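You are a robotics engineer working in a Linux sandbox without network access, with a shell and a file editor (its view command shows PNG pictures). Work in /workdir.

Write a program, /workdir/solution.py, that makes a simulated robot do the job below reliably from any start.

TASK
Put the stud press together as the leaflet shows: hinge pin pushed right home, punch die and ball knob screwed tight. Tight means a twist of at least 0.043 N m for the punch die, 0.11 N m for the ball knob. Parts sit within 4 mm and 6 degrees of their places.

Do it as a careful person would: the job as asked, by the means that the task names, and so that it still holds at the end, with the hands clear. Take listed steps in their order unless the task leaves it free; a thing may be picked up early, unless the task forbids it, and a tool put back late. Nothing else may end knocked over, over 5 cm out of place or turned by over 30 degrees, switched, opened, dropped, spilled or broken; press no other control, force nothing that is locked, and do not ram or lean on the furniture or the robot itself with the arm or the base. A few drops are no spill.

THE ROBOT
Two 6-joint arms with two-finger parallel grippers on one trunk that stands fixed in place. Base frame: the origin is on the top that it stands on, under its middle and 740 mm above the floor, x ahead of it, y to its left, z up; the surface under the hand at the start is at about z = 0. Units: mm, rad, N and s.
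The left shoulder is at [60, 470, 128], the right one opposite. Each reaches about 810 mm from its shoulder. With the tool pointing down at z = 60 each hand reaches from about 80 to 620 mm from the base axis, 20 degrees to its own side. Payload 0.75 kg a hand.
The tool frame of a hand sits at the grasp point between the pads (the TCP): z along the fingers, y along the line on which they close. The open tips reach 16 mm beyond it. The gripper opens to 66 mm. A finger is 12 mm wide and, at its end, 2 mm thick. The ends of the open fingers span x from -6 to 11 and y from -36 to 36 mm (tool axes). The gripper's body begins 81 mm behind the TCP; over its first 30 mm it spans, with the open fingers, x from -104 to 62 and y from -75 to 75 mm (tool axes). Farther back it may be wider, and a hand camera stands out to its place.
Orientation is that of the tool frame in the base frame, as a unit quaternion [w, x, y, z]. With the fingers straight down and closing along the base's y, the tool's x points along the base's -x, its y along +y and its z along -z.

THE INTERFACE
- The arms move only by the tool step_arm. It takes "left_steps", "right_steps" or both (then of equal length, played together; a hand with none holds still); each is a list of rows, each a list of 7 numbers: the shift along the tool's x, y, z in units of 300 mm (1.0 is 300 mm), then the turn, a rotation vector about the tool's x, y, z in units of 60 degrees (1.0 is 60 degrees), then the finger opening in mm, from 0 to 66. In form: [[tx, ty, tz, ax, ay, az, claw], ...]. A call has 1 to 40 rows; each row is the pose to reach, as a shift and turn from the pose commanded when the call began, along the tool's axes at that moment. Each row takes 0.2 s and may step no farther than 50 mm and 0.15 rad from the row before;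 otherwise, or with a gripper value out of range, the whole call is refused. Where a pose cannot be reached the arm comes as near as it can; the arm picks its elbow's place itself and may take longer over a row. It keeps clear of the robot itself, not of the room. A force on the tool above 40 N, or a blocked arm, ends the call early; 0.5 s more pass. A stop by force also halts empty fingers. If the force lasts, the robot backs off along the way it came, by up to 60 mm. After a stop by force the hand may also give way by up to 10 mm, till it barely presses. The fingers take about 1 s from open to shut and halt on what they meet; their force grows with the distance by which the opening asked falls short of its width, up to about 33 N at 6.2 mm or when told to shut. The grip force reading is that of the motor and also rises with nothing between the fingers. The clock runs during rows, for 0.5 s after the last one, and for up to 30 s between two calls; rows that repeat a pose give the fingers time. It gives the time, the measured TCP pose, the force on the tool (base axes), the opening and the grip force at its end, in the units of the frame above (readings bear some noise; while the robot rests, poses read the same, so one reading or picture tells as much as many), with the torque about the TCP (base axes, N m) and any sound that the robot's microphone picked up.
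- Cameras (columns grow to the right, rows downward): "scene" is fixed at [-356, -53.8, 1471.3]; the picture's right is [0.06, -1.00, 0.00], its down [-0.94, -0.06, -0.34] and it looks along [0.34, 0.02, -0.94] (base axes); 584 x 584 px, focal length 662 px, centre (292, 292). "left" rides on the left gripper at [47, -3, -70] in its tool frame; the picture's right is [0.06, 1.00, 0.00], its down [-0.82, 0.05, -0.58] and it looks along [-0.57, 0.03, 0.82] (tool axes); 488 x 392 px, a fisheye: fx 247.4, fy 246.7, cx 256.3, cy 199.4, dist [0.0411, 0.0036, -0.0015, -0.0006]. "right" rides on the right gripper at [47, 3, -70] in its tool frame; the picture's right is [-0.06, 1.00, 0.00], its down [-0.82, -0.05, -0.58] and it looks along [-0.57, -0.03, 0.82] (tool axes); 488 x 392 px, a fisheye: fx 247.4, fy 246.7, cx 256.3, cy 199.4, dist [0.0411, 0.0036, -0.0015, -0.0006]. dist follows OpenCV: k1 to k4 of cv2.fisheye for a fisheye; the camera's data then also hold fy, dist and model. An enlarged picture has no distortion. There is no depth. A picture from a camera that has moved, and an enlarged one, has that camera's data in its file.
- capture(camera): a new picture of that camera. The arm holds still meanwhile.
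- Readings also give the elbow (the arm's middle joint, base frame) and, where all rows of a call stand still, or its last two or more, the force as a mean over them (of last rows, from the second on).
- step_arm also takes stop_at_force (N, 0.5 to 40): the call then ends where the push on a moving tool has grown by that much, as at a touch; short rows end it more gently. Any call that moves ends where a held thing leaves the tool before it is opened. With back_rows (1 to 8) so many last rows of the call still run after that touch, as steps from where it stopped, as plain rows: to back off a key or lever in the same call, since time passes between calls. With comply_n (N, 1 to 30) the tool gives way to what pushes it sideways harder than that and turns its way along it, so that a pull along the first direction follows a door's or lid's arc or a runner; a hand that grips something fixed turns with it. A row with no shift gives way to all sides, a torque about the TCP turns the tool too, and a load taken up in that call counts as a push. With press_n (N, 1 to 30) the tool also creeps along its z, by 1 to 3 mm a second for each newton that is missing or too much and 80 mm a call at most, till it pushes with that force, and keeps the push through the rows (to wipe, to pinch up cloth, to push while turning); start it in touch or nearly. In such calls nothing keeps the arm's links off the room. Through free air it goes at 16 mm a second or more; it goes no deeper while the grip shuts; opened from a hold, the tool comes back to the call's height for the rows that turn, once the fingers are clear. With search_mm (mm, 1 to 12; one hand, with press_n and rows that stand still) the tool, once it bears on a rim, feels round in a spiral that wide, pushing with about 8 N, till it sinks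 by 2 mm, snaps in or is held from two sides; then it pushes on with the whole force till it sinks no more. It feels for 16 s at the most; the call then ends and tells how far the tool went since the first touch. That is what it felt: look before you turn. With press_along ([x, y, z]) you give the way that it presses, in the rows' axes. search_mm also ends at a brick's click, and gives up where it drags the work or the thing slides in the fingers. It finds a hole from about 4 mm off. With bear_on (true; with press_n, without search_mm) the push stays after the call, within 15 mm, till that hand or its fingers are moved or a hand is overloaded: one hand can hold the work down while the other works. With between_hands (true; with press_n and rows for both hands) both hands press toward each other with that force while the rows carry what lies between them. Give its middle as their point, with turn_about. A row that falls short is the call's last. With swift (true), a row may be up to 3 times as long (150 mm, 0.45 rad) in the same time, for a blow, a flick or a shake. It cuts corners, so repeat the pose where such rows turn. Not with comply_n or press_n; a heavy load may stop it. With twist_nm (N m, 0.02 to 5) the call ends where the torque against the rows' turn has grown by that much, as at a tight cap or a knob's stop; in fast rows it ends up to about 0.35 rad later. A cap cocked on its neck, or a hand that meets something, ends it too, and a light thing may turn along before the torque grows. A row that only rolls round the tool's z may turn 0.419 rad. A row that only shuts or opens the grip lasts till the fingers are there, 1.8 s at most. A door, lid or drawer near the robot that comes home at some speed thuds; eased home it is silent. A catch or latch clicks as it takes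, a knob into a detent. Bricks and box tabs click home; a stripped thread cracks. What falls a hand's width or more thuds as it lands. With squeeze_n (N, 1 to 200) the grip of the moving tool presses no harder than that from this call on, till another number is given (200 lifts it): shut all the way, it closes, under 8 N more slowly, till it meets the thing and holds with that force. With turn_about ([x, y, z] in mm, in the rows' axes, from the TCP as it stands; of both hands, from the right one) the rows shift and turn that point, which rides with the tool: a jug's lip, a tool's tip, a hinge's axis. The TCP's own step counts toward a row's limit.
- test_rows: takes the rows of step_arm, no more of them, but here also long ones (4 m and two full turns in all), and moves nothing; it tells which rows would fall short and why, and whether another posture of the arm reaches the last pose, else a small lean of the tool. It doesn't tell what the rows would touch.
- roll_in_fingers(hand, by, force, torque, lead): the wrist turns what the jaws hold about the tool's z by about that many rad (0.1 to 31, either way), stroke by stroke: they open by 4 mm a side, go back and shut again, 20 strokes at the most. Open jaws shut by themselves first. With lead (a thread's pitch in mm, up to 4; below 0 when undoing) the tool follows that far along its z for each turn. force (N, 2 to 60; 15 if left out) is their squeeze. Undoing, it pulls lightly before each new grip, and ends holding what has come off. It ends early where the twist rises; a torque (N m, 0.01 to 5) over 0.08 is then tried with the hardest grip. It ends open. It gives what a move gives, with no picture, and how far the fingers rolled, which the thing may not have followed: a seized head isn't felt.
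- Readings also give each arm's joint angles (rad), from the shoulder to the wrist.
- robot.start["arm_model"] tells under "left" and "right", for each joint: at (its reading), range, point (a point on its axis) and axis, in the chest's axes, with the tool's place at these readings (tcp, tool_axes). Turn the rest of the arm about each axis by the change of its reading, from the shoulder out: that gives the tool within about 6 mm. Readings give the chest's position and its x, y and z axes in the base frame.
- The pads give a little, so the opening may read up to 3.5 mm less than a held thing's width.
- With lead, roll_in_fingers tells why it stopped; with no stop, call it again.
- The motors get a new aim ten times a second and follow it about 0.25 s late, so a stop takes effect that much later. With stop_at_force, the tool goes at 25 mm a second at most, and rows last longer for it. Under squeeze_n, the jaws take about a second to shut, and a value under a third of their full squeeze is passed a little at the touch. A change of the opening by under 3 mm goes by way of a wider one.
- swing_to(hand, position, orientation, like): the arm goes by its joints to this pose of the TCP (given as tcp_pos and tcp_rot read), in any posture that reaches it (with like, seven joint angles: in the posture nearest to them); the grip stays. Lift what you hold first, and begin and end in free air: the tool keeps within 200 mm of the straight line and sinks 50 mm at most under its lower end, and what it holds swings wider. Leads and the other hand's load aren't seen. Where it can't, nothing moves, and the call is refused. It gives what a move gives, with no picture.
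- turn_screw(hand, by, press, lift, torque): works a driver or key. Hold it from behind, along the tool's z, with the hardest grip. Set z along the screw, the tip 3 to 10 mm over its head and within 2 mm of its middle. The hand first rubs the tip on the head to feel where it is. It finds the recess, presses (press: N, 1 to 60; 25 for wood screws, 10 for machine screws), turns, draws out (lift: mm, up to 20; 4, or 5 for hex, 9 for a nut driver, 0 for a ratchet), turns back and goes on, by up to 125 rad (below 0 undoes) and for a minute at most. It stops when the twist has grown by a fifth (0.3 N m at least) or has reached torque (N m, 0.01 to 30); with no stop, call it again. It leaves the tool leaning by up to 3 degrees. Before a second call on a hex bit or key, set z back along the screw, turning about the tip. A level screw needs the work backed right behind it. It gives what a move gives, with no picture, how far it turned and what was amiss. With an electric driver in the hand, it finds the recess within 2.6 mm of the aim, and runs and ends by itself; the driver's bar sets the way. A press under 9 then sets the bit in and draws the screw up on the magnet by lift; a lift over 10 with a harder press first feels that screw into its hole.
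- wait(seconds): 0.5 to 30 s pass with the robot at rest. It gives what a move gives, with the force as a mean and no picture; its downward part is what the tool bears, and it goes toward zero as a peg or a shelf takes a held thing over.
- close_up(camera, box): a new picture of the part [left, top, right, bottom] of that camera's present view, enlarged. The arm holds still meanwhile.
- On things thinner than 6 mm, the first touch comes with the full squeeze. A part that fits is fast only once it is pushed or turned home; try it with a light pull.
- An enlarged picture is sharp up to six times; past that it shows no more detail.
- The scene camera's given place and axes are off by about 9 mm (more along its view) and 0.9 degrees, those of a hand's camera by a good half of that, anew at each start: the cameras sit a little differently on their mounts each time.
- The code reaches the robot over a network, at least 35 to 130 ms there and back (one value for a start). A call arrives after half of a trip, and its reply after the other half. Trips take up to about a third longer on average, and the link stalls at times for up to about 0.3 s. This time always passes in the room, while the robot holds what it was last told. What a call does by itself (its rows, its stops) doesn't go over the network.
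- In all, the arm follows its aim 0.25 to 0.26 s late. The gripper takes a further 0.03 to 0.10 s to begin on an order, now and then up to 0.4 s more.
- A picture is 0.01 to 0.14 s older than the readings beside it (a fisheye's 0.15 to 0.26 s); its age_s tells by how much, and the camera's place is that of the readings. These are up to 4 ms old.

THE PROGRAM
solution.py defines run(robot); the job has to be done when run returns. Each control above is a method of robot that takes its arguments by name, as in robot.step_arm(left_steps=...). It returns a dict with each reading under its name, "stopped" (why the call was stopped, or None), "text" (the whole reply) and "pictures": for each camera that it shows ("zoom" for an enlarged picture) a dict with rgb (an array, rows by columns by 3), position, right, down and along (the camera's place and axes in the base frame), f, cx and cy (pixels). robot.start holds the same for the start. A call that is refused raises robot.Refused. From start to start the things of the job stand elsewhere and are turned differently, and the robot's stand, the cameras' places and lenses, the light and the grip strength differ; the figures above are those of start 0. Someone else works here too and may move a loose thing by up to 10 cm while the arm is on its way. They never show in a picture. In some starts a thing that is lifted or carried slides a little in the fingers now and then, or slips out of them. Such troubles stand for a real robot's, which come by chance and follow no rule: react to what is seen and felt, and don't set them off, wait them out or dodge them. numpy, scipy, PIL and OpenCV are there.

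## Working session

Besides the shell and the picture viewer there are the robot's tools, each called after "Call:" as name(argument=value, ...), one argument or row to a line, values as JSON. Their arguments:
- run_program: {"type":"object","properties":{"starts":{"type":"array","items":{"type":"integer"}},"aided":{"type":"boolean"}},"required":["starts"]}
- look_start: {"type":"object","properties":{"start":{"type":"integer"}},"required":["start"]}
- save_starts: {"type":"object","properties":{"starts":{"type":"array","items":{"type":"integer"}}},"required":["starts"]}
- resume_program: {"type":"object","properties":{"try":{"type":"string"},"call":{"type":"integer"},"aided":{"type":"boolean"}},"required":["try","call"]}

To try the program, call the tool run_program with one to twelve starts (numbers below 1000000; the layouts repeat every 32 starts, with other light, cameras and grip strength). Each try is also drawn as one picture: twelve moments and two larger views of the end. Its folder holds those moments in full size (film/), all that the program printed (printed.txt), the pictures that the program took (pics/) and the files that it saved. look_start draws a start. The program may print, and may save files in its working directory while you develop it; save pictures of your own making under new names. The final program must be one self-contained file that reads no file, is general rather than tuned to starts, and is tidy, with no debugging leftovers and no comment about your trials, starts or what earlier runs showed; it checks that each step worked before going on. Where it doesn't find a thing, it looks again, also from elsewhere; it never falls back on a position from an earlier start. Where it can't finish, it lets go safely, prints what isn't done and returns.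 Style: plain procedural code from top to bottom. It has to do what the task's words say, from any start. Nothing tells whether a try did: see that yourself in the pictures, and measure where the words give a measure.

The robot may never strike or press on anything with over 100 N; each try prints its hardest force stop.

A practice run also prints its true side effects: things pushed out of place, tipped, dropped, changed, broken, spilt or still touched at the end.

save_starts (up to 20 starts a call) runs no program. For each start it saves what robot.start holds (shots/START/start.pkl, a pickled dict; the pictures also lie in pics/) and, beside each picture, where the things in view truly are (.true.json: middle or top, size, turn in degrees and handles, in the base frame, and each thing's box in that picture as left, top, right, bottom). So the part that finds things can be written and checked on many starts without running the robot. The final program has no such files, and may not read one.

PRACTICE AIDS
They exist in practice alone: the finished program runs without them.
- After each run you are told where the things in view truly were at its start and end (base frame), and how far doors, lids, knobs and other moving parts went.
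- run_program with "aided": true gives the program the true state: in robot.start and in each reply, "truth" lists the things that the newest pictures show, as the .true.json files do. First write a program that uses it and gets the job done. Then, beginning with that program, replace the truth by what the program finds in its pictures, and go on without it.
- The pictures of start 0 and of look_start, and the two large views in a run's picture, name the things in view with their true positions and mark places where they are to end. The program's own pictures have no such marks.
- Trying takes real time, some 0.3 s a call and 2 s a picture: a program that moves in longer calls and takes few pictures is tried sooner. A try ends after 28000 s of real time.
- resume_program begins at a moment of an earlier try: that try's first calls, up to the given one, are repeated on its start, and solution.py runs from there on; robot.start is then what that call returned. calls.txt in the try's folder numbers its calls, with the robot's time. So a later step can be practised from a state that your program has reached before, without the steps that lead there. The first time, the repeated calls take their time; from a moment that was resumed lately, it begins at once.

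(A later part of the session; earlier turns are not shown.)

View /tmp/m.png

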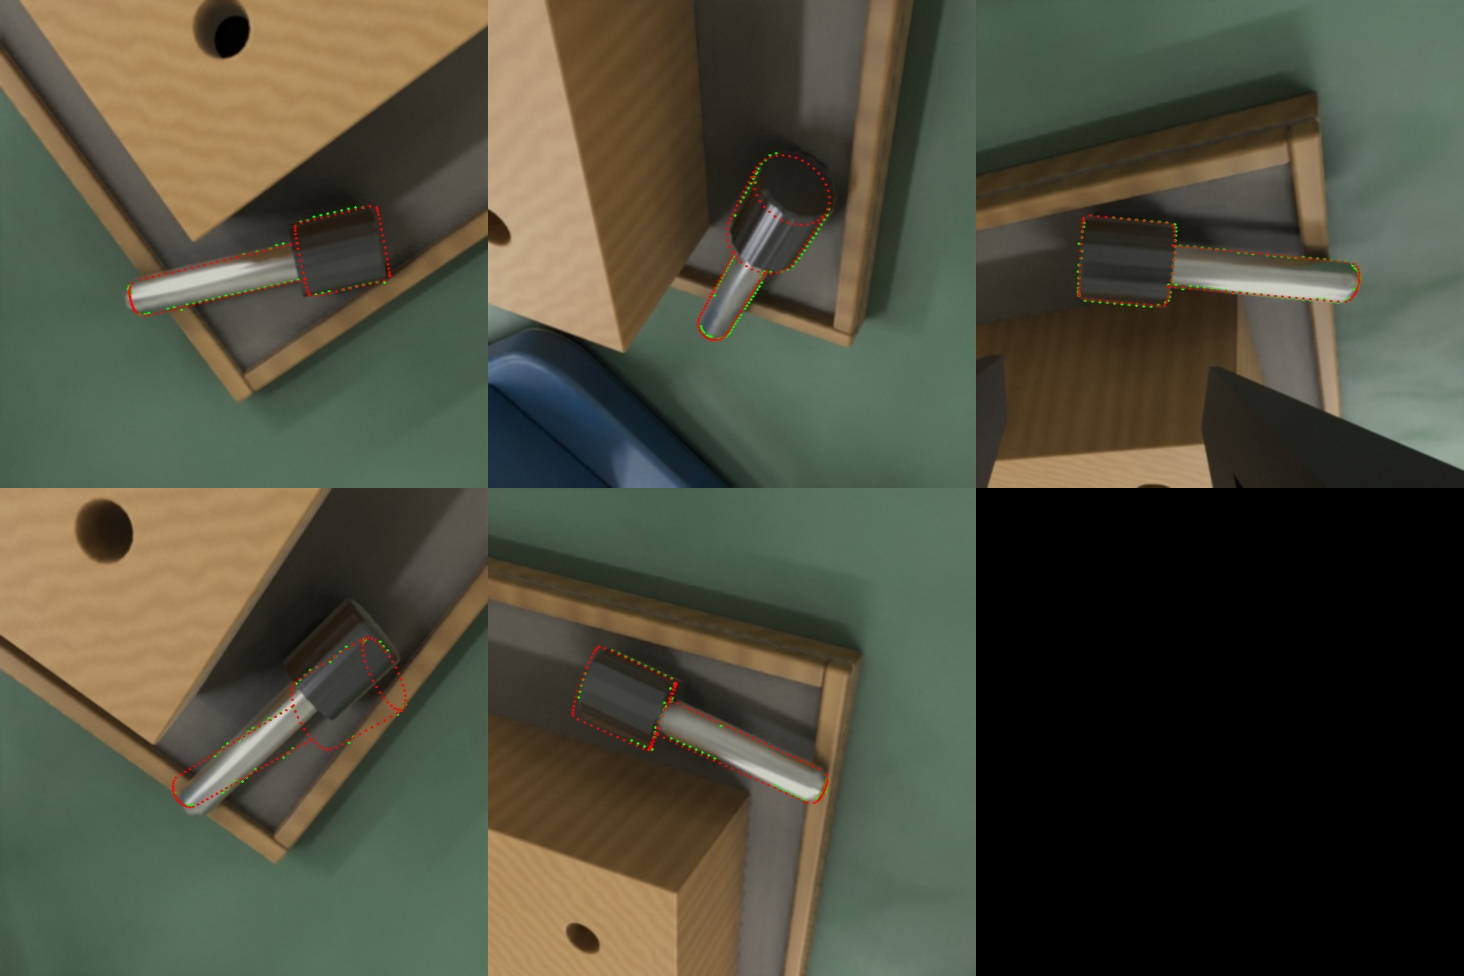

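```bash
cd /workdir && sed -n '/^def find_edges/,$p' src/d_image.py; cat src/a_math.py | sed -n '20,200p'; cat dev/ed.py
```

```text
def find_edges(view, uv, normal, reach, tint):
    """Looks along each normal for an edge: its distance in pixels and how sure it is.

    With a tint, the edge must lead from that colour to another; else any contrast will do.
    """
    steps = np.arange(-reach - 3, reach + 3.1, 0.5)
    along = np.stack([-normal[:, 1], normal[:, 0]], 1)[:, None]
    line = uv[:, None] + steps[:, None] * normal[:, None]
    sides = [sample(view["rgb"], line + k * along) for k in (-1.2, 0, 1.2)]
    colour = sum(sides) / 3
    slope = norm(colour[:, 7:-5] - colour[:, 5:-7])
    askew = norm(sides[0] - sides[2])[:, 6:-6] / 2.4
    level = colour.mean(2)[:, 6:-6] + 30
    score = ramp(slope / level, 0.015, 0.2) * ramp(askew / (slope + 1e-3), 0.9, 0.4)
    if tint:
        share = tint(colour)
        score = np.sqrt(score) * np.maximum(share[:, 2:-10] - share[:, 10:-2], 0)
    peak = (slope >= np.roll(slope, 1, 1)) & (slope > np.roll(slope, -1, 1))
    peak[:, [0, -1]] = False
    score = score * peak * in_picture(view, line[:, 6:-6])
    steps, rows = steps[6:-6], np.arange(len(uv))
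    strength = slope / (slope.max(1, keepdims=True) + 1e-6)
    best = np.argmax(score * (0.5 + strength) * np.exp(-0.7 * (steps / reach) ** 2), 1).clip(1, len(steps) - 2)
    a, b, c = slope[rows, best - 1], slope[rows, best], slope[rows, best + 1]
    return steps[best] + 0.25 * np.clip((a - c) / np.minimum(a - 2 * b + c, -1e-6), -1, 1), score[rows, best]


def edge_terms(view, camera, model, T, reach, screens=()):
    """How the model at T misses the picture's edges: pixels, their rate per nudge of T, sureness."""
    eye = camera[:3, 3]
    points, along, out = contour(model, apply(inv(T), eye))
    points, along, out = apply(T, points), along @ T[:3, :3].T, out @ T[:3, :3].T
    back = inv(camera)
    uv = project(view, apply(back, points))
    keep = in_picture(view, uv) & (ray_depth(screens, eye, points) > 0.99)
    points, along, out, uv = points[keep], along[keep], out[keep], uv[keep]
    if not len(points):
        return np.zeros(0), np.zeros((0, 6)), np.zeros(0), uv
    run = project(view, apply(back, points + 0.1 * along)) - uv
    step = (project(view, apply(back, points + 0.1 * out)) - uv) / 0.1
    normal = unit(np.stack([-run[:, 1], run[:, 0]], 1))
    gain = np.sum(normal * step, 1)
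    normal *= np.sign(gain)[:, None]
    miss, sure = find_edges(view, uv, normal, reach, model.get("tint"))
    rate = np.abs(gain)[:, None] * np.hstack([out, np.cross(points - T[:3, 3], out)])
    return miss, rate, sure, uv + normal * miss[:, None]


def pixels_per_mm(view, camera, point):
    return view["lens"]["f"] / norm(point - camera[:3, 3])


def fit_edges(views, cameras, screens, model, T, doubt, reaches, slack=0.01, guess=None):
    """Moves the model from T onto the edges in the views; `doubt` is the covariance of the guess (T by default).

    Edges are sought within each of the `reaches` (mm) in turn; each camera may be off by its `slack` (mm).
    Returns the pose, the information that the edges gave and the share of the outline found.
    """
    count, guess = len(views), T if guess is None else guess
    belief = np.diag(np.append(np.zeros(6), np.repeat(np.ones(count) / slack, 3) ** 2))
    belief[:6, :6] = np.linalg.inv(doubt)
    own = np.zeros((count, 3))
    for reach in reaches:
        rows = []
        for k, (view, camera) in enumerate(zip(views, cameras)):
            scale = pixels_per_mm(view, camera, apply(T, model["middle"]))
            pixels = int(np.clip(reach * scale, 2, 24) + 0.5)
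            miss, rate, sure, _ = edge_terms(view, camera, model, shift(*own[k]) @ T, pixels, screens[k])
            noise = max(0.5, pixels / 6, 0.12 * scale)
            rate = np.hstack([rate, np.kron(np.eye(count)[k], rate[:, :3])])
            trust = sure * min(1.0, 40 / max(1, sure.sum()))
            rows.append(np.column_stack([miss / noise, sure, trust, rate / noise]))
        rows = np.vstack(rows)
        miss, sure, trust, rate = *rows.T[:3], rows[:, 3:]
        pull, step = belief @ np.append(offset(T, guess), -own), np.zeros(len(belief))
        for width in (2.5, 1.5, 1.0, 1.0):
            weight = trust / (1 + ((miss - rate @ step) / width) ** 2) ** 1.5
            known = (rate * weight[:, None]).T @ rate + belief
            step = np.linalg.solve(known, rate.T @ (weight * miss) + pull)
        T, own = nudge(T, step[:6]), own + step[6:].reshape(-1, 3)
    gained = known[:6, :6] - belief[:6, :6] - known[:6, 6:] @ np.linalg.solve(known[6:, 6:], known[6:, :6])
    found = (sure > 0.15) & (np.abs(miss - rate @ step) < 2.4)
    return T, gained, found.sum() / max(len(miss), 12)


def edge_layers(rgb, spread, heed=1.0):
    """For twelve directions of the normal, how clear an edge lies within `spread` pixels."""
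    level = np.log(rgb + 25)
    gx, gy = cv2.Sobel(level, -1, 1, 0, scale=0.125), cv2.Sobel(level, -1, 0, 1, scale=0.125)
    c, s = (gx * gx - gy * gy) @ np.ones(3, np.float32), (gx * gy) @ np.full(3, 2, np.float32)
    power = np.hypot(c, s) + 1e-6
    strength = heed * np.sqrt(ramp(np.sqrt(power), 0.02, 0.16)) / power ** 3
    disc = cv2.getStructuringElement(cv2.MORPH_ELLIPSE, (2 * spread + 1,) * 2)
    layers = []
    for x, y, _ in heading(np.arange(12) * np.pi / 6).tolist():
        agreeing = np.maximum(c * x + s * y, 0)
        layer = cv2.dilate(strength * agreeing * agreeing * agreeing, disc)
        layers.append(cv2.blur(layer, (spread // 2 * 2 + 1,) * 2))
    return np.array(layers) - 0.7 * np.mean(layers, 0)


def layer_of(normal):
    return np.round(azimuth(normal) * 12 / np.pi).astype(int) % 12
    v = np.asarray(v, float)
    return v / np.maximum(np.linalg.norm(v, axis=-1, keepdims=True), 1e-12)


def norm(v):
    return np.linalg.norm(v, axis=-1)


def wrap(angle):
    return (angle + np.pi) % (2 * np.pi) - np.pi


def heading(angle):
    return np.stack([np.cos(angle), np.sin(angle), 0 * np.asarray(angle, float)], -1)


def azimuth(v):
    return np.arctan2(v[..., 1], v[..., 0])


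def rotation(vector):
    return cv2.Rodrigues(np.array(vector, float))[0]


def rotvec(R):
    return Rotation.from_matrix(R[..., :3, :3]).as_rotvec()


def pose(R=np.eye(3), p=(0, 0, 0)):
    T = np.zeros(np.broadcast_shapes(np.shape(R)[:-2], np.shape(p)[:-1]) + (4, 4))
    T[..., :3, :3], T[..., :3, 3], T[..., 3, 3] = R, p, 1
    return T


def shift(x, y, z):
    return pose(p=np.stack(np.broadcast_arrays(x, y, z), -1))


def turn(axis, angle):
    """The turn, or an array of turns, about a unit axis through the origin."""
    K, angle = np.cross(np.eye(3), axis), np.asarray(angle, float)[..., None, None]
    return pose(np.eye(3) + np.sin(angle) * K + (1 - np.cos(angle)) * (K @ K))


SPINS = turn(EZ, np.arange(0, 360, 10) * DEG)


def standing(x, y, z=0.0, yaw=0.0):
    return shift(x, y, z) @ turn(EZ, yaw)


def aimed(z, x, p=(0, 0, 0)):
    """The pose at p with this z axis, and its x axis as near to x as can be."""
    z = unit(z)
    y = unit(np.cross(z, x))
    return pose(np.stack(np.broadcast_arrays(np.cross(y, z), y, z), -1), p)


def inv(T):
    R = np.swapaxes(T[..., :3, :3], -1, -2)
    return pose(R, -(R @ T[..., :3, 3:])[..., 0])


def apply(T, points):
    """The points, given in the axes of T (or of each T), in the outer axes."""
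    moved = np.asarray(points, float) @ np.swapaxes(T[..., :3, :3], -1, -2)
    return moved + (T[..., None, :3, 3] if T.ndim > 2 and np.ndim(points) > 1 else T[..., :3, 3])


def nudge(T, d):
    """T shifted by d[:3] and turned by d[3:] about its own origin, in the outer axes."""
    return pose(rotation(d[3:]) @ T[:3, :3], T[:3, 3] + d[:3])


def offset(A, B):
    """The nudge that takes pose A to pose B."""
    return np.concatenate([B[..., :3, 3] - A[..., :3, 3], rotvec(B @ inv(A))], -1)


def between(A, B, share):
    return nudge(A, offset(A, B) * share)


def angle_between(a, b):
    return np.arccos(np.clip(np.dot(unit(a), unit(b)), -1, 1))


def carry(arm):
    """Maps a nudge at one point to the nudge of a point that lies this far from it."""
    M = np.eye(6)
    M[:3, 3:] = np.cross(np.eye(3), arm).T
    return M
def sub(f,a,b,n=1):
    f='/workdir/'+f; s=open(f).read(); assert s.count(a)>=1,(f,a); open(f,'w').write(s.replace(a,b) if n==0 else s.replace(a,b,n))
def cut(f,a,b,new):
    f='/workdir/'+f; s=open(f).read(); i=s.index(a); j=s.index(b,i+1) if b else len(s); open(f,'w').write(s[:i]+new+s[j:])
def add(f,t): open('/workdir/'+f,'a').write(t)
```

```bash
cd /workdir && wc -l src/*.py && cat src/a_math.py src/b_arm.py
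```

```text
   111 src/a_math.py
   106 src/b_arm.py
   171 src/c_shape.py
   198 src/d_image.py
   169 src/e_things.py
   280 src/f_motion.py
   245 src/g_sight.py
   343 src/h_search.py
   211 src/i_hold.py
   136 src/j_frame.py
   189 src/k_fetch.py
   444 src/l_steps.py
  2603 total
"""Puts the stud press together: cup die, spring, ram, punch die, lever, hinge pin, ball knob.

Lengths are in mm, angles in rad, poses are 4 x 4 matrices in the base frame.
"""
from contextlib import suppress
from types import SimpleNamespace

import cv2
import numpy as np
from scipy.spatial.transform import Rotation

HANDS = ("left", "right")
EX, EY, EZ = np.eye(3)
DEG = np.pi / 180


# ---------------------------------------------------------------- poses

def unit(v):
    v = np.asarray(v, float)
    return v / np.maximum(np.linalg.norm(v, axis=-1, keepdims=True), 1e-12)


def norm(v):
    return np.linalg.norm(v, axis=-1)


def wrap(angle):
    return (angle + np.pi) % (2 * np.pi) - np.pi


def heading(angle):
    return np.stack([np.cos(angle), np.sin(angle), 0 * np.asarray(angle, float)], -1)


def azimuth(v):
    return np.arctan2(v[..., 1], v[..., 0])


def rotation(vector):
    return cv2.Rodrigues(np.array(vector, float))[0]


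def rotvec(R):
    return Rotation.from_matrix(R[..., :3, :3]).as_rotvec()


def pose(R=np.eye(3), p=(0, 0, 0)):
    T = np.zeros(np.broadcast_shapes(np.shape(R)[:-2], np.shape(p)[:-1]) + (4, 4))
    T[..., :3, :3], T[..., :3, 3], T[..., 3, 3] = R, p, 1
    return T


def shift(x, y, z):
    return pose(p=np.stack(np.broadcast_arrays(x, y, z), -1))


def turn(axis, angle):
    """The turn, or an array of turns, about a unit axis through the origin."""
    K, angle = np.cross(np.eye(3), axis), np.asarray(angle, float)[..., None, None]
    return pose(np.eye(3) + np.sin(angle) * K + (1 - np.cos(angle)) * (K @ K))


SPINS = turn(EZ, np.arange(0, 360, 10) * DEG)


def standing(x, y, z=0.0, yaw=0.0):
    return shift(x, y, z) @ turn(EZ, yaw)


def aimed(z, x, p=(0, 0, 0)):
    """The pose at p with this z axis, and its x axis as near to x as can be."""
    z = unit(z)
    y = unit(np.cross(z, x))
    return pose(np.stack(np.broadcast_arrays(np.cross(y, z), y, z), -1), p)


def inv(T):
    R = np.swapaxes(T[..., :3, :3], -1, -2)
    return pose(R, -(R @ T[..., :3, 3:])[..., 0])


def apply(T, points):
    """The points, given in the axes of T (or of each T), in the outer axes."""
    moved = np.asarray(points, float) @ np.swapaxes(T[..., :3, :3], -1, -2)
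    return moved + (T[..., None, :3, 3] if T.ndim > 2 and np.ndim(points) > 1 else T[..., :3, 3])


def nudge(T, d):
    """T shifted by d[:3] and turned by d[3:] about its own origin, in the outer axes."""
    return pose(rotation(d[3:]) @ T[:3, :3], T[:3, 3] + d[:3])


def offset(A, B):
    """The nudge that takes pose A to pose B."""
    return np.concatenate([B[..., :3, 3] - A[..., :3, 3], rotvec(B @ inv(A))], -1)


def between(A, B, share):
    return nudge(A, offset(A, B) * share)


def angle_between(a, b):
    return np.arccos(np.clip(np.dot(unit(a), unit(b)), -1, 1))


def carry(arm):
    """Maps a nudge at one point to the nudge of a point that lies this far from it."""
    M = np.eye(6)
    M[:3, 3:] = np.cross(np.eye(3), arm).T
    return M


# ---------------------------------------------------------------- the arms and their errors

SHOULDER = {"left": np.array([60.0, 470.0, 128.0]), "right": np.array([60.0, -470.0, 128.0])}
JOINT_SIGN = {"left": np.array([-1, 1, 1, -1, 1, -1.0]), "right": np.ones(6)}
UPPER_ARM, FOREARM, HAND_LENGTH, CRANK = 305.9, 299.9, 199.8, 0.1961
JOINT_LOW = np.array([-2.4, -1.7, 0.55, -2.95, 0.2, -2.95])
JOINT_HIGH = np.array([2.4, 1.15, 2.95, 2.95, 2.12, 2.95])
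STIFFNESS = np.array([65.0, 265.0, 227.0, 32.0, 55.0, 10.4])  # N m / rad

# From shoulder to TCP: (turns or slides, axis, joint, fixed value, how far off it may be).
CHAIN = [(0, 0, None, 0, 1.0), (0, 1, None, 0, 1.0), (0, 2, None, 0, 1.0),
         (1, 0, None, 0, 0.003), (1, 1, None, 0, 0.003), (1, 2, 0, 0, 0.03),
         (1, 0, None, 0, 0.002), (1, 1, 1, CRANK, 0.02), (0, 2, None, UPPER_ARM, 1.0),
         (1, 0, None, 0, 0.002), (1, 1, 2, -CRANK, 0.02), (0, 2, None, FOREARM, 1.0),
         (1, 2, 3, 0, 0.05), (1, 0, None, 0, 0.002), (1, 1, 4, 0, 0.04),
         (1, 0, None, 0, 0.002), (1, 2, 5, 0, 0.05), (0, 2, None, HAND_LENGTH, 0.3)]
JOINT_LINKS = [i for i, link in enumerate(CHAIN) if link[2] is not None]
MOUNT_DOUBT = [5.0] * 3 + [0.008] * 3
ARM_DOUBT = np.array([link[4] for link in CHAIN] + MOUNT_DOUBT)


def chain_pose(hand, q, errors):
    """The TCP at motor angles q, and its nudge for a unit of each error."""
    R, p = np.eye(3), SHOULDER[hand]
    axes, points = [], []
    for (turns, axis, joint, value, _), error in zip(CHAIN, errors):
        value = value + error + (0 if joint is None else q[joint])
        axes.append(R[:, axis])
        points.append(p)
        if turns:
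            R = R @ rotation(np.eye(3)[axis] * value)
        else:
            p = p + R[:, axis] * value
    axes = np.array(axes)
    turning = np.array([[link[0]] for link in CHAIN])
    moves = np.where(turning, np.cross(axes, p - np.array(points)), axes)
    return pose(R, p), np.hstack([moves, axes * turning]).T


def arm_points(hand, q):
    """Elbow, wrist and TCP pose of the ideal arm, for one posture or an array of them."""
    q = np.moveaxis(q, -1, 0)
    T = turn(EZ, q[0])
    elbow = SHOULDER[hand] + (T @ turn(EY, q[1] + CRANK))[..., :3, 2] * UPPER_ARM
    T = T @ turn(EY, q[1] + q[2])
    wrist = elbow + T[..., :3, 2] * FOREARM
    T = T @ turn(EZ, q[3]) @ turn(EY, q[4]) @ turn(EZ, q[5])
    return elbow, wrist, pose(T[..., :3, :3], wrist + T[..., :3, 2] * HAND_LENGTH)


def ideal_pose(hand, q):
    return arm_points(hand, q)[2]


def ideal_joints(hand, T):
    """The ideal arm's angles for T, with the elbow up; a straight arm where T is too far."""
    d = T[..., :3, 3] - HAND_LENGTH * T[..., :3, 2] - SHOULDER[hand]
    far = np.clip(norm(d), 30, UPPER_ARM + FOREARM - 0.01)
    rise = np.arctan2(norm(d[..., :2]), d[..., 2])
    upper = rise - np.arccos((UPPER_ARM ** 2 + far ** 2 - FOREARM ** 2) / (2 * UPPER_ARM * far))
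    fore = rise + np.arccos((FOREARM ** 2 + far ** 2 - UPPER_ARM ** 2) / (2 * FOREARM * far))
    M = turn(EY, -fore) @ turn(EZ, -azimuth(d)) @ T
    return np.stack([azimuth(d), upper - CRANK, fore - upper + CRANK,
                     np.arctan2(M[..., 1, 2], M[..., 0, 2]), np.arccos(np.clip(M[..., 2, 2], -1, 1)),
                     np.arctan2(M[..., 2, 1], -M[..., 2, 0])], -1)


def joint_room(hand, q):
    """How far each posture is from the ends of the joints' ranges and from above the shoulder."""
    wrist = arm_points(hand, q)[1] - SHOULDER[hand]
    out = np.sum(wrist * heading(q[..., 0]), -1)
    return np.minimum(np.minimum(q - JOINT_LOW, JOINT_HIGH - q).min(-1), (out - 110) / 300)


arms = {hand: SimpleNamespace(errors=np.zeros(len(ARM_DOUBT)), play=np.zeros(6), drag=np.full(6, 0.9),
                              opening=66.0, wide=0, halted=False, held=None, way_out=None, greens=[]) for hand in HANDS}


def tool_pose(hand, q=None):
    """Where the TCP truly is, by what is known of the arm's errors."""
    return chain_pose(hand, arms[hand].q if q is None else q, arms[hand].errors)[0]


def rough_joints(hand, T):
    """Motor angles for T, or an array of poses, to about a millimetre."""
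    return ideal_joints(hand, T) - arms[hand].errors[JOINT_LINKS]


def exact_joints(hand, T):
    q = rough_joints(hand, T)
    for _ in range(2):
        reached, rates = chain_pose(hand, q, arms[hand].errors)
        q = q + np.clip(np.linalg.lstsq(rates[:, JOINT_LINKS], offset(reached, T), rcond=1e-6)[0], -0.1, 0.1)
    return q


def motor_angles(hand, reply):
    """The motor angles that agree best with the rounded readings of joints and TCP."""
    q = np.delete(reply[hand + "_joint angles"], 2) * JOINT_SIGN[hand]
    read = pose(Rotation.from_quat(np.roll(reply[hand + "_tcp_rot"], -1)).as_matrix(), reply[hand + "_tcp_pos"])
    reached, rates = chain_pose(hand, q, np.zeros(len(CHAIN)))
    weight = 1 / np.array([0.1] * 3 + [6e-4] * 3 + [3e-4] * 6)
    A, b = np.vstack([rates[:, JOINT_LINKS], np.eye(6)]), np.append(offset(reached, read), np.zeros(6))
    return q + np.linalg.lstsq(A * weight[:, None], b * weight, rcond=None)[0]
```

```bash
cd /workdir && cat src/e_things.py src/f_motion.py
```

```text
# ---------------------------------------------------------------- the things and the room

# The frame's axes: x to its front, y to its left, z up the ram's axis from the table.
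SIDEWAYS = aimed(-EY, EX)
ANVIL_TOP, HEAD_BOTTOM, HEAD_TOP = 35.1, 99.9, 149.7
HINGE = np.array([-53.6, 0.0, 198.3])
FRAME_MIDDLE = shift(-35, 0, 0)
CHEEK = [(-38, 148), arc(HINGE[0], HINGE[2], 12.9, 3, 177, 15), (-69.4, 148)]
FRAME = [prism([arc(37, 34, 18, 0, 90, 15), arc(-107, 34, 18, 90, 180, 15), arc(-107, -34, 18, 180, 270, 15),
                arc(37, -34, 18, 270, 360, 15)], 1.8, 15.4, bevel=2),
         prism([(-119.2, 12), (-48.9, 12), (-72, 35.8), (-74, 43.8), arc(-58, 92.1, 16, 180, 100, 20), (-16.3, 114),
                (-16.3, 149.4), arc(-81, 119.4, 30, 90, 175, 17)], -15.1, 15.1, SIDEWAYS, 1),
         rod(18.8, HEAD_BOTTOM, HEAD_TOP, bevel=0.6),
         prism(CHEEK, 5.4, 15.3, SIDEWAYS, 0.5), prism(CHEEK, -15.3, -5.4, SIDEWAYS, 0.5)]
FRAME_OUTLINE = shape(FRAME, 4, tint=blue)
FRAME_HOLES = [(5.4, shift(0, 0, ANVIL_TOP)), (8.4, shift(0, 0, HEAD_TOP)), (8.4, aimed(-EZ, EX, HEAD_BOTTOM * EZ))]
FRAME_HOLES += [(4.1, aimed(side * EY, EX, HINGE + side * 15.3 * EY)) for side in (-1, 1)]

# A round part's z is its axis, with the end that is low or goes in first at 0; the knob's 0 is its middle.
# Its `colours` each reach up to a height on that axis.
# The lever's origin is its eye; its x points to the bend and its y to the side to which it bends.
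STUD = aimed(heading(30 * DEG), EZ, (186.3, 62.7, 0))
LEVER = [arc(0, 0, 10.1, 90, 270, 15), (80.8, -10), (189.8, 56.6), (182.8, 68.8), (75.1, 10)]


def tray(x, y):
    """The floor and the rim of a tray with these half sizes."""
    rims = [((-x, -y), (4.5 - x, y)), ((x - 4.5, -y), (x, y)), ((-x, -y), (x, 4.5 - y)), ((-x, y - 4.5), (x, y))]
    return [block((-x, -y, 0), (x, y, 6))] + [block((*a, 0), (*b, 11)) for a, b in rims]


MODELS = {
    "frame": shape(FRAME + [rod(17.8, 15, ANVIL_TOP)], 2.5, FRAME_HOLES, inner=True),
    "cup": shape([rod(5, 0, 16, bevel=1.2), rod(11, 15, 28.8, bevel=0.8)], 1.5, inner=True, colours=[(brass, 99)]),
    "spring": shape([rod(11.1, 0, 30, bevel=1.2)], 1.5, [(8.8, shift(0, 0, 28.8)), (8.8, aimed(-EZ, EX, 1.2 * EZ))],
                    colours=[(grey, 99)]),
    "ram": shape([rod(8, 0, 88.5, bevel=0.8), rod(13.6, 87.7, 95.8, bevel=0.6)], 2, inner=True, colours=[(grey, 99)]),
    "punch": shape([rod(2.95, 1.2, 10, bevel=0.3), rod(2.1, 0.5, 2), rod(7.55, 9, 28.2, bevel=0.2), rod(5.8, 20, 30.2)], 1.2,
                   inner=True, colours=[(brass, 99)]),
    "pin": shape([rod(3.9, 0, 41, bevel=2), rod(7.85, 38.6, 56.2, bevel=0.6)], 1.5, inner=True,
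                 colours=[(shiny, 38), (dark, 99)]),
    "knob": shape([rod(16.6, -16.6, 16.6, bevel=16.59), rod(13, -10, 10), rod(8, -14, 14)], 1.5,
                  [(4.4, aimed(-EZ, EX, -14.4 * EZ))], ball=(16.6, 14.4), colours=[(red, 99)]),
    "lever": shape([prism(LEVER, -5, 5), rod(3.85, -1, 12, STUD, 1, 30)], 1.5,
                   [(4.2, shift(0, 0, 5)), (4.2, aimed(-EZ, EX, -5 * EZ))], inner=True, colours=[(grey, 99)]),
    "die tray": shape(tray(112.5, 80) + [block((-40, -60, 6), (80, 60, 46)), block((-95, -20, 6), (-65, 20, 14)),
                                        rod(7.5, 46, 58, shift(-15, -35, 0), 0.8)], 5,
                      [(8.4, shift(55, 35, 46)), (4.4, shift(55, -35, 46)), (7.9, shift(-80, 0, 14))], inner=True),
    "lever tray": shape(tray(140, 95) + [block((x - 5, -62, 6), (x + 5, 62, 18)) for x in (-50, 80)]
                        + [rod(3, 6, 18, shift(-92, 55, 0))], 6, inner=True),
    "leaflet": shape([prism([(0, 0), (193, 0), (147, 267), (140, 267)], -210, 210, SIDEWAYS)], 5,
                     tint=white),
}

TABLE = [block((-900, -1200, -300), (1200, 1200, 0))]
ROOM = [block((-900, 600, 0), (1200, 1200, 1500)), block((660, -1200, 0), (1200, 1200, 1500)),
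        rod(48, 0, 130), rod(38, 0, 1500), block((-120, -34, 0), (0, 34, 1500))]
ROOM += [rod(radius, 0, height, standing(*SHOULDER[hand][:2])) for hand in HANDS
         for radius, height in ((112, 25), (70, 170))]

# Until they are found, these things count as filling all the room that they may take.
UNSEEN = {"frame": [block((40, -150, 0), (350, 170, 215))], "die tray": [block((-100, 0, 0), (350, 420, 105))],
          "lever tray": [block((-100, -400, 0), (350, 0, 45))],
          "leaflet": [prism([(285, 0), (600, 0), (600, 270), (430, 270)], -360, 360, SIDEWAYS)]}

# Where each part belongs, in the frame's axes and in the leaflet's order. The lever rests on the ram.
LEVER_PLACE = shift(*HINGE) @ SIDEWAYS @ turn(EZ, -1.1 * DEG)
PLACES = {"cup": shift(0, 0, ANVIL_TOP - 15), "spring": shift(0, 0, HEAD_TOP), "ram": shift(0, 0, 92),
          "punch": aimed(-EZ, EX, 100.5 * EZ), "lever": LEVER_PLACE, "pin": aimed(EY, EX, HINGE - 23.3 * EY),
          "knob": LEVER_PLACE @ STUD @ shift(0, 0, 15)}

# The poses of the things that are known, the last poses of those that have gone, and the parts on the frame.
world, mislaid, mounted = {}, {}, []


def note_frame(T):
    """Notes the frame's pose, and with it those of the parts on it."""
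    world.update({name: T @ PLACES[name] for name in mounted}, frame=T)


def place_of(name):
    return world["frame"] @ PLACES[name]


def forget(name):
    """Notes that a thing is no longer where it was."""
    if name in world:
        mislaid[name] = world.pop(name)
    if name in mounted:
        mounted.remove(name)


def obstacles(skip=(), unseen=True):
    """The solids of the room and of the things on the table."""
    solids = ROOM + TABLE * ("table" not in skip)
    solids += [solid for name in UNSEEN if unseen and name not in world for solid in UNSEEN[name]]
    return solids + [solid for name, T in world.items() if name not in skip for solid in placed(MODELS[name]["solids"], T)]


# How far the middle of the fingers lies beside the TCP.
PAD_X = 2.5

# The hand's body as tapered rods in the tool's axes: two ends and two radii each.
BODY = [((-8, -62, -80), (-8, 62, -80), 15, 15), ((8, -62, -80), (8, 62, -80), 15, 15),
        ((0, -42, -108), (0, 42, -108), 27, 27), ((0, 0, -125), (0, 0, -200), 36, 42),
        ((25, 0, -89), (51, 0, -87), 7, 14), ((-42, 0, -128), (-84, 0, -122), 18, 31)]


def hand_balls(opening):
    """Balls that fill the hand, in the tool's axes: middle and radius."""
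    fingers = [((PAD_X + 3.8 * x, side * (opening / 2 + 1.2), 14), (PAD_X + 17 * x, side * (opening / 2 + 17), -55), 2, 10)
               for side in (-1, 1) for x in (-1, 0, 1)]
    balls = []
    for a, b, ra, rb in BODY + fingers:
        count = int(norm(np.subtract(a, b)) / (0.6 * (ra + rb))) + 2
        balls.append(np.linspace((*a, ra), (*b, rb), count))
    return np.vstack(balls)


def finger_solids(gap):
    """The two fingers, a little enlarged, in the tool's axes."""
    return [block((-6.5 - 0.28 * up, gap / 2 - 0.5, 17 - up), (6.5 + 0.28 * up, gap / 2 + 3 + 0.4 * up, 25 - up), T)
            for up in (8, 16, 24, 32, 40, 48, 56, 64, 72, 80) for T in standing(PAD_X, 0, 0, np.array([0, np.pi]))]


def limb_solid(a, b, radius):
    T = aimed(np.subtract(b, a), (0.3, 0.5, 0.7), a)
    return rod(radius, -0.85 * radius, norm(np.subtract(b, a)) + 0.85 * radius, T, 0.3 * radius)


def arm_solids(hand, skip=()):
    """The arm where it stands, with what it holds."""
    arm = arms[hand]
    elbow, wrist, _ = arm_points(hand, arm.q + arm.errors[JOINT_LINKS])
    solids = [limb_solid(a, b, (ra + 2 * rb) / 3) for a, b, ra, rb in BODY] + finger_solids(arm.gap)
    if arm.held and arm.held not in skip:
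        solids += placed(MODELS[arm.held]["solids"], arm.grip)
    return placed(solids, tool_pose(hand)) + [limb_solid(SHOULDER[hand], elbow, 42), limb_solid(elbow, wrist, 42)]


def other(hand):
    return HANDS[1 - HANDS.index(hand)]


def surroundings(hand, skip=()):
    return obstacles(skip) + ([] if other(hand) in skip else arm_solids(other(hand), skip))


def clearance(hand, q, solids, opening=None, load=None):
    """How far the arm keeps from the solids in each posture, up to 30 mm.

    `load` is the name of a held thing and its pose in the tool's axes.
    """
    elbow, wrist, T = arm_points(hand, np.atleast_2d(q) + arms[hand].errors[JOINT_LINKS])
    balls = hand_balls(arms[hand].opening if opening is None else opening)
    if load:
        rim = MODELS[load[0]]["edges"][:, :3]
        balls = np.vstack([balls, np.pad(apply(load[1], rim[::len(rim) // 60 + 1]), ((0, 0), (0, 1)))])
    share = np.linspace(0, 1, 8)[:, None]
    links = [elbow[:, None] + (wrist - elbow)[:, None] * share,
             elbow[:, None] + (SHOULDER[hand] - elbow)[:, None] * share[1:4]]
    points = np.concatenate([apply(T, balls[:, :3])] + links, 1)
    radii = np.append(balls[:, 3], [42.0] * 11)
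    gaps = np.zeros(points.shape[:2])
    for group, far in ((radii <= 10, 40), (radii > 10, 72)):
        gaps[:, group] = distance_to(solids, points[:, group].reshape(-1, 3), far).reshape(len(T), -1)
    return np.minimum((gaps - radii).min(1), 30)


# ---------------------------------------------------------------- moving

class Setback(Exception):
    """A step did not work out."""


link = SimpleNamespace(robot=None, dice=np.random.default_rng(0))


def take_readings(reply):
    for hand, arm in arms.items():
        arm.q = motor_angles(hand, reply)
        arm.goal = getattr(arm, "goal", arm.q)
        arm.gap, arm.squeeze = reply[hand + "_finger_gap"], reply[hand + "_finger_force"]
        arm.force, arm.torque = np.array(reply[hand + "_contact_force"]), np.array(reply[hand + "_torque"])
    return reply


def send(hand, rows, **options):
    """Moves one arm, and makes sure that both hands still have what they held."""
    reply, mover = take_readings(link.robot.step_arm(**{hand + "_steps": rows}, **options)), arms[hand]
    if reply["stopped"]:
        # A stop sets the motors' aim to where they stand, so the arm's sag is no longer made up for.
        mover.goal, mover.play, mover.halted = mover.q + give(hand, mover.q)[0], np.zeros(6), True
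    for side, arm in arms.items():
        told = side == hand and "left the tool" in (reply["stopped"] or "")
        if arm.held and (told or arm.gap < arm.width - 5):
            name, arm.held = arm.held, None
            mover.goal = mover.goal if reply["stopped"] else mover.q
            mislaid[name] = tool_pose(side) @ arm.grip
            raise Setback(f"the {name} slipped out of the {side} hand")
    return reply


def give(hand, q):
    """How far each joint sags under the arm's weight, and half the width of the band in which friction holds it."""
    elbow, wrist, T = arm_points(hand, q)
    fore, tool = unit(wrist - elbow), T[:3, 2]
    wrist_loads = -np.cross([fore, unit(np.cross(fore, tool)), tool], 6.4 * tool - 1.6 * T[:3, 0])[:, 2]
    elbow, wrist, tip = (np.array([elbow, wrist, T[:3, 3]]) - SHOULDER[hand]) @ heading(q[0]) / 1000
    upper, lower = 0.7 * elbow + 1.2 * wrist + 0.5 * tip, 1.2 * wrist + 0.5 * tip - 1.7 * elbow
    sag = np.array([0, 24 * upper, 20 * lower, *wrist_loads])
    band = np.array([5.0, 3.0 + 10 * abs(upper), 4.8 + 6 * abs(lower), 3.0, 2.6, 5.0])
    return sag / 1000, band * arms[hand].drag / 1000


def motor_aim(hand, q, play):
    """What the motors must be told, to stand at q with their friction taken up by so much."""
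    sag, band = give(hand, q)
    return q - sag + play * band


def rows_between(start, poses, opening):
    steps = inv(start) @ poses
    return np.column_stack([steps[:, :3, 3] / 300, rotvec(steps) / (60 * DEG), [opening] * len(steps)]).tolist()


def drive(hand, path, opening=None, rest=0, lean=False, **options):
    """Leads the motors through the postures of `path`, one a row, making up for each joint's sag and friction.

    The path counts from where the arm stands; with `lean`, from where it was last sent,
    so that a push on something stays on.
    """
    arm = arms[hand]
    arm.opening = float(np.clip(arm.opening if opening is None else opening, 0, 66))
    if not (lean or arm.halted):
        arm.play = np.clip(arm.play + 0.6 * (arm.goal - arm.q) / give(hand, arm.q)[1], -1, 1)
        arm.goal = arm.q
    aims, play, path = [motor_aim(hand, arm.goal, arm.play)], arm.play, list(path) or [arm.goal if lean else arm.q]
    for q in path + path[-1:] * rest:
        play, arm.goal = np.clip(play + (q - arm.goal) / 5e-4, -1, 1), q
        aim = motor_aim(hand, q, play)
        step = offset(ideal_pose(hand, aims[-1]), ideal_pose(hand, aim))
        aims += list(np.linspace(aims[-1], aim, int(max(norm(step[:3]) / 46, norm(step[3:]) / 0.138)) + 2)[1:])
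    arm.play, arm.swing, arm.halted, poses = play, play - arm.play, False, ideal_pose(hand, np.array(aims))
    for first in range(0, len(poses) - 1, 40):
        reply = send(hand, rows_between(poses[first], poses[first + 1:first + 41], arm.opening), **options)
        if reply["stopped"]:
            break
    return reply


def pushing(hand, T, force, point):
    """The posture to aim at, so that the soft arm has its tool at T and pushes with this force (N) at this point."""
    q = exact_joints(hand, T)
    rates = carry(point - T[:3, 3]) @ chain_pose(hand, q, arms[hand].errors)[1][:, JOINT_LINKS]
    return q + force @ rates[:3] / 1000 / STIFFNESS


def load_of(hand):
    return (arms[hand].held, arms[hand].grip) if arms[hand].held else None


def paced(hand, corners, solids):
    """Rows along straight lines in joint space that start and end gently and pass the solids slowly."""
    fine = np.vstack([corners[:1]] + [np.linspace(a, b, 41)[1:] for a, b in zip(corners, corners[1:])])
    poses = ideal_pose(hand, fine)
    steps = offset(poses[:-1], poses[1:])
    cost = np.max([norm(steps[:, :3]) / 38, norm(steps[:, 3:]) / 0.115, np.abs(np.diff(fine, axis=0)).max(1) / 0.17], 0)
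    cost *= 1 + 2 * ramp(clearance(hand, fine[1:], solids, load=load_of(hand)), 30, 12)
    done = np.append(0, np.cumsum(cost + 1e-9))
    count = int(done[-1] + 2.2)
    speed = np.minimum(np.minimum(np.arange(count) + 1, count - np.arange(count)) / 2.5, 1)
    marks = np.cumsum(speed) / speed.sum() * done[-1]
    return np.stack([np.interp(marks, done, column) for column in fine.T], 1)


def side_step(hand, q):
    """A random posture near q, mostly higher up or drawn back."""
    dice, T = link.dice, ideal_pose(hand, q)
    kind, size = dice.integers(5), dice.uniform(0.3, 1.5)
    if kind == 0:
        return ideal_joints(hand, moved(back(T, 50 * size), z=dice.uniform(0, 30)))
    if kind == 1:
        return ideal_joints(hand, moved(T, *size * dice.normal((0, 0, 60), 30)))
    if kind == 2:
        return q + size * dice.normal((0, -0.15, 0, 0, 0, 0), 0.04)
    if kind == 3:
        return q + size * dice.normal((0, -0.1, 0, 0, 0, 0), (0.12, 0.12, 0.15, 0.3, 0.3, 0.5))
    return q + (dice.uniform(JOINT_LOW, JOINT_HIGH) - q) * 0.3 * size


def find_route(hand, start, end, solids):
    """Corners of a way through joint space that keeps clear of the solids, or None."""
    room = min(joint_room(hand, start), 0) - 0.03
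    ends = clearance(hand, [start, end], solids, load=load_of(hand))
    scale, margin = np.array([600, 600, 500, 220, 220, 110]), 22

    def free(a, b):
        q = np.linspace(a, b, int(norm((b - a) * scale) / 16) + 2)
        need = [gap - 2 + 0.004 * margin * np.maximum(norm((q - tip) * scale) - 25, 0) for gap, tip in zip(ends, (start, end))]
        need = np.minimum(np.minimum(*need), margin)
        return np.all(joint_room(hand, q) > room) and all(
            np.all(clearance(hand, q[part], solids, load=load_of(hand)) > need[part])
            for part in (slice(None, None, -4), slice(None)))

    if free(start, end):
        return [start, end]
    trees = [[[start]], [[end]]]
    for count in range(900):
        margin = 22 - count / 75
        grown, facing = trees[count % 2], trees[1 - count % 2]
        base = grown[link.dice.integers(len(grown))]
        q = side_step(hand, base[-1])
        if free(base[-1], q):
            grown.append(base + [q])
            for branch in sorted(facing, key=lambda way: norm((way[-1] - q) * scale))[:2]:
                if free(q, branch[-1]):
                    route = grown[-1] + branch[::-1]
                    route = route[::-1] if count % 2 else route
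                    for i in range(len(route) - 2, 0, -1):
                        if free(route[i - 1], route[i + 1]):
                            del route[i]
                    return route
    return None


def go_to_best(hand, poses, cost, skip=(), opening=None, rest=0):
    """Travels through free air to the cheapest pose that there is a way to, and tells which it was."""
    solids = surroundings(hand, skip)
    arms[hand].opening = arms[hand].opening if opening is None else opening
    for i in np.argsort(cost)[:5]:
        route = np.isfinite(cost[i]) and find_route(hand, arms[hand].q, exact_joints(hand, poses[i]), solids)
        if route:
            reply = drive(hand, paced(hand, np.array(route), solids), rest=rest)
            if reply["stopped"]:
                raise Setback(f"the {hand} arm was stopped on its way: {reply['stopped']}")
            return i
    raise Setback(f"the {hand} arm has no free way")


def travel(hand, target, **options):
    go_to_best(hand, [target], [0], **options)


def line(hand, start, end, step, pivot=np.eye(4)):
    """Postures in which a point of the tool goes straight from one pose to another."""
    a, b = start @ pivot, end @ pivot
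    d = offset(a, b)
    count = int(max(norm(d[:3]) / step, norm(d[3:]) / min(0.1, step / 150))) + 1
    return [exact_joints(hand, between(a, b, (k + 1) / count) @ inv(pivot)) for k in range(count)]


def slide(hand, target, step=10.0, lean=False, pivot=np.eye(4), **options):
    """Goes straight to a pose, by so many mm a row."""
    start = tool_pose(hand, arms[hand].goal if lean else None)
    return drive(hand, line(hand, start, target, step, pivot), lean=lean, **options)


def settle(hand, target, within=0.8, tries=6, weights=(1, 1, 1), pivot=np.eye(4)):
    """Corrects the arm until a point of the tool rests at the target, leaving alone the joints that are right.

    From how far a joint falls short where it turns back, its friction is learnt.
    """
    arm = arms[hand]
    aim = exact_joints(hand, target)
    for left in range(tries, -1, -1):
        reached, rates = chain_pose(hand, arm.q, arm.errors)
        miss = offset(reached @ pivot, target @ pivot)
        there = norm(miss[:3] * weights) < within and norm(miss[3:]) < 0.012 * max(within, 1)
        if there or not left:
            return there
        rates = carry(reached[:3, :3] @ pivot[:3, 3]) @ rates[:, JOINT_LINKS] * np.append(weights, [60] * 3)[:, None]
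        moving = np.abs(aim - arm.q) * norm(rates.T) > np.array([2.0, 2.0, 1.6, 0, 0, 0]) * within
        step = np.zeros(6)
        step[moving] = np.linalg.lstsq(rates[:, moving], rates @ (aim - arm.q), rcond=0.05)[0]
        step[np.abs(step) * norm(rates.T) < 0.3 * within] = 0
        drive(hand, np.linspace(arm.q, arm.q + np.clip(step, -0.06, 0.06), 3)[1:])
        short = np.clip((arm.goal - arm.q) / give(hand, arm.q)[1], -1, 1)
        arm.drag = np.clip(arm.drag * (1 + 0.12 * arm.swing * short), 0.5, 1.4)


def set_fingers(hand, opening, lean=False, **options):
    return drive(hand, [], opening, rest=2, lean=lean, **options)


def roll(hand, angle, step=0.4, **options):
    """Turns the wrist alone, by so many rad a row."""
    arm, count = arms[hand], min(int(abs(angle) / step) + 1, 40)
    rows = [[0, 0, 0, 0, 0, angle * (k + 1) / count / (60 * DEG), arm.opening] for k in range(count)]
    reply = send(hand, rows, **options)
    if not reply["stopped"]:
        arm.goal, arm.play[5] = arm.goal + angle * np.eye(6)[5], 0
    return reply


def moved(T, x=0.0, y=0.0, z=0.0):
    """T shifted along the base's axes."""
    return shift(x, y, z) @ T


def back(T, distance):
    """T drawn back along its own z."""
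    return T @ shift(0, 0, -distance)


def posture_cost(hand, q):
    """Grows toward the ends of the joints' ranges, a straight wrist and a stretched arm."""
    room = joint_room(hand, q)
    cost = 12 * ramp(room, 0.35, 0) ** 2 + 6 * ramp(q[..., 4], 0.7, 0.2) + 4 * ramp(q[..., 2], 1.2, 0.5)
    return np.where(room > 0, cost + 0.4 * np.abs(q[..., 3]) + 0.2 * np.abs(q[..., 5]), np.inf)


def rate_poses(hand, poses, solids, opening=None, load=None, want=15.0, need=2.0):
    """The cost of each row of poses that the arm has to pass in turn; infinite where it cannot."""
    q = rough_joints(hand, poses)
    cost = posture_cost(hand, q).max(1)
    cost[np.abs(np.diff(q, axis=1)).max((1, 2), initial=0) > 1.5] = np.inf
    cost[back(poses, HAND_LENGTH)[..., 2, 3].min(1) < 70] = np.inf
    gap = np.full(len(q), 30.0)
    for k in range(q.shape[1]):
        i = np.flatnonzero(np.isfinite(cost) & (gap > need))
        if len(i):
            gap[i] = np.minimum(gap[i], clearance(hand, q[i, k], solids, opening, load))
    return np.where(gap > need, cost + 20 * ramp(gap, want, need) ** 2, np.inf)


def circle(hand, tool, axis, radius):
    """Leads the tool once round a small circle about the axis, and back to its middle."""
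    spokes = (aimed(axis, (0.3, 0.5, 0.7)) @ SPINS[::3])[:, :3, 0]
    path = [exact_joints(hand, moved(tool, *radius * spoke)) for spoke in [*spokes, spokes[0], np.zeros(3)]]
    drive(hand, path, lean=True)


def park(hand):
    side = np.sign(SHOULDER[hand][1])
    spot_ = aimed(-EZ, -heading(-0.5 * side), (270, 360 * side, 300))
    if norm((spot_ - tool_pose(hand))[:3, 3]) > 25:
        travel(hand, spot_)


def park_both():
    for hand in HANDS:
        park(hand)


def nearer_hand(point):
    return min(HANDS, key=lambda hand: norm(SHOULDER[hand] - point))
```

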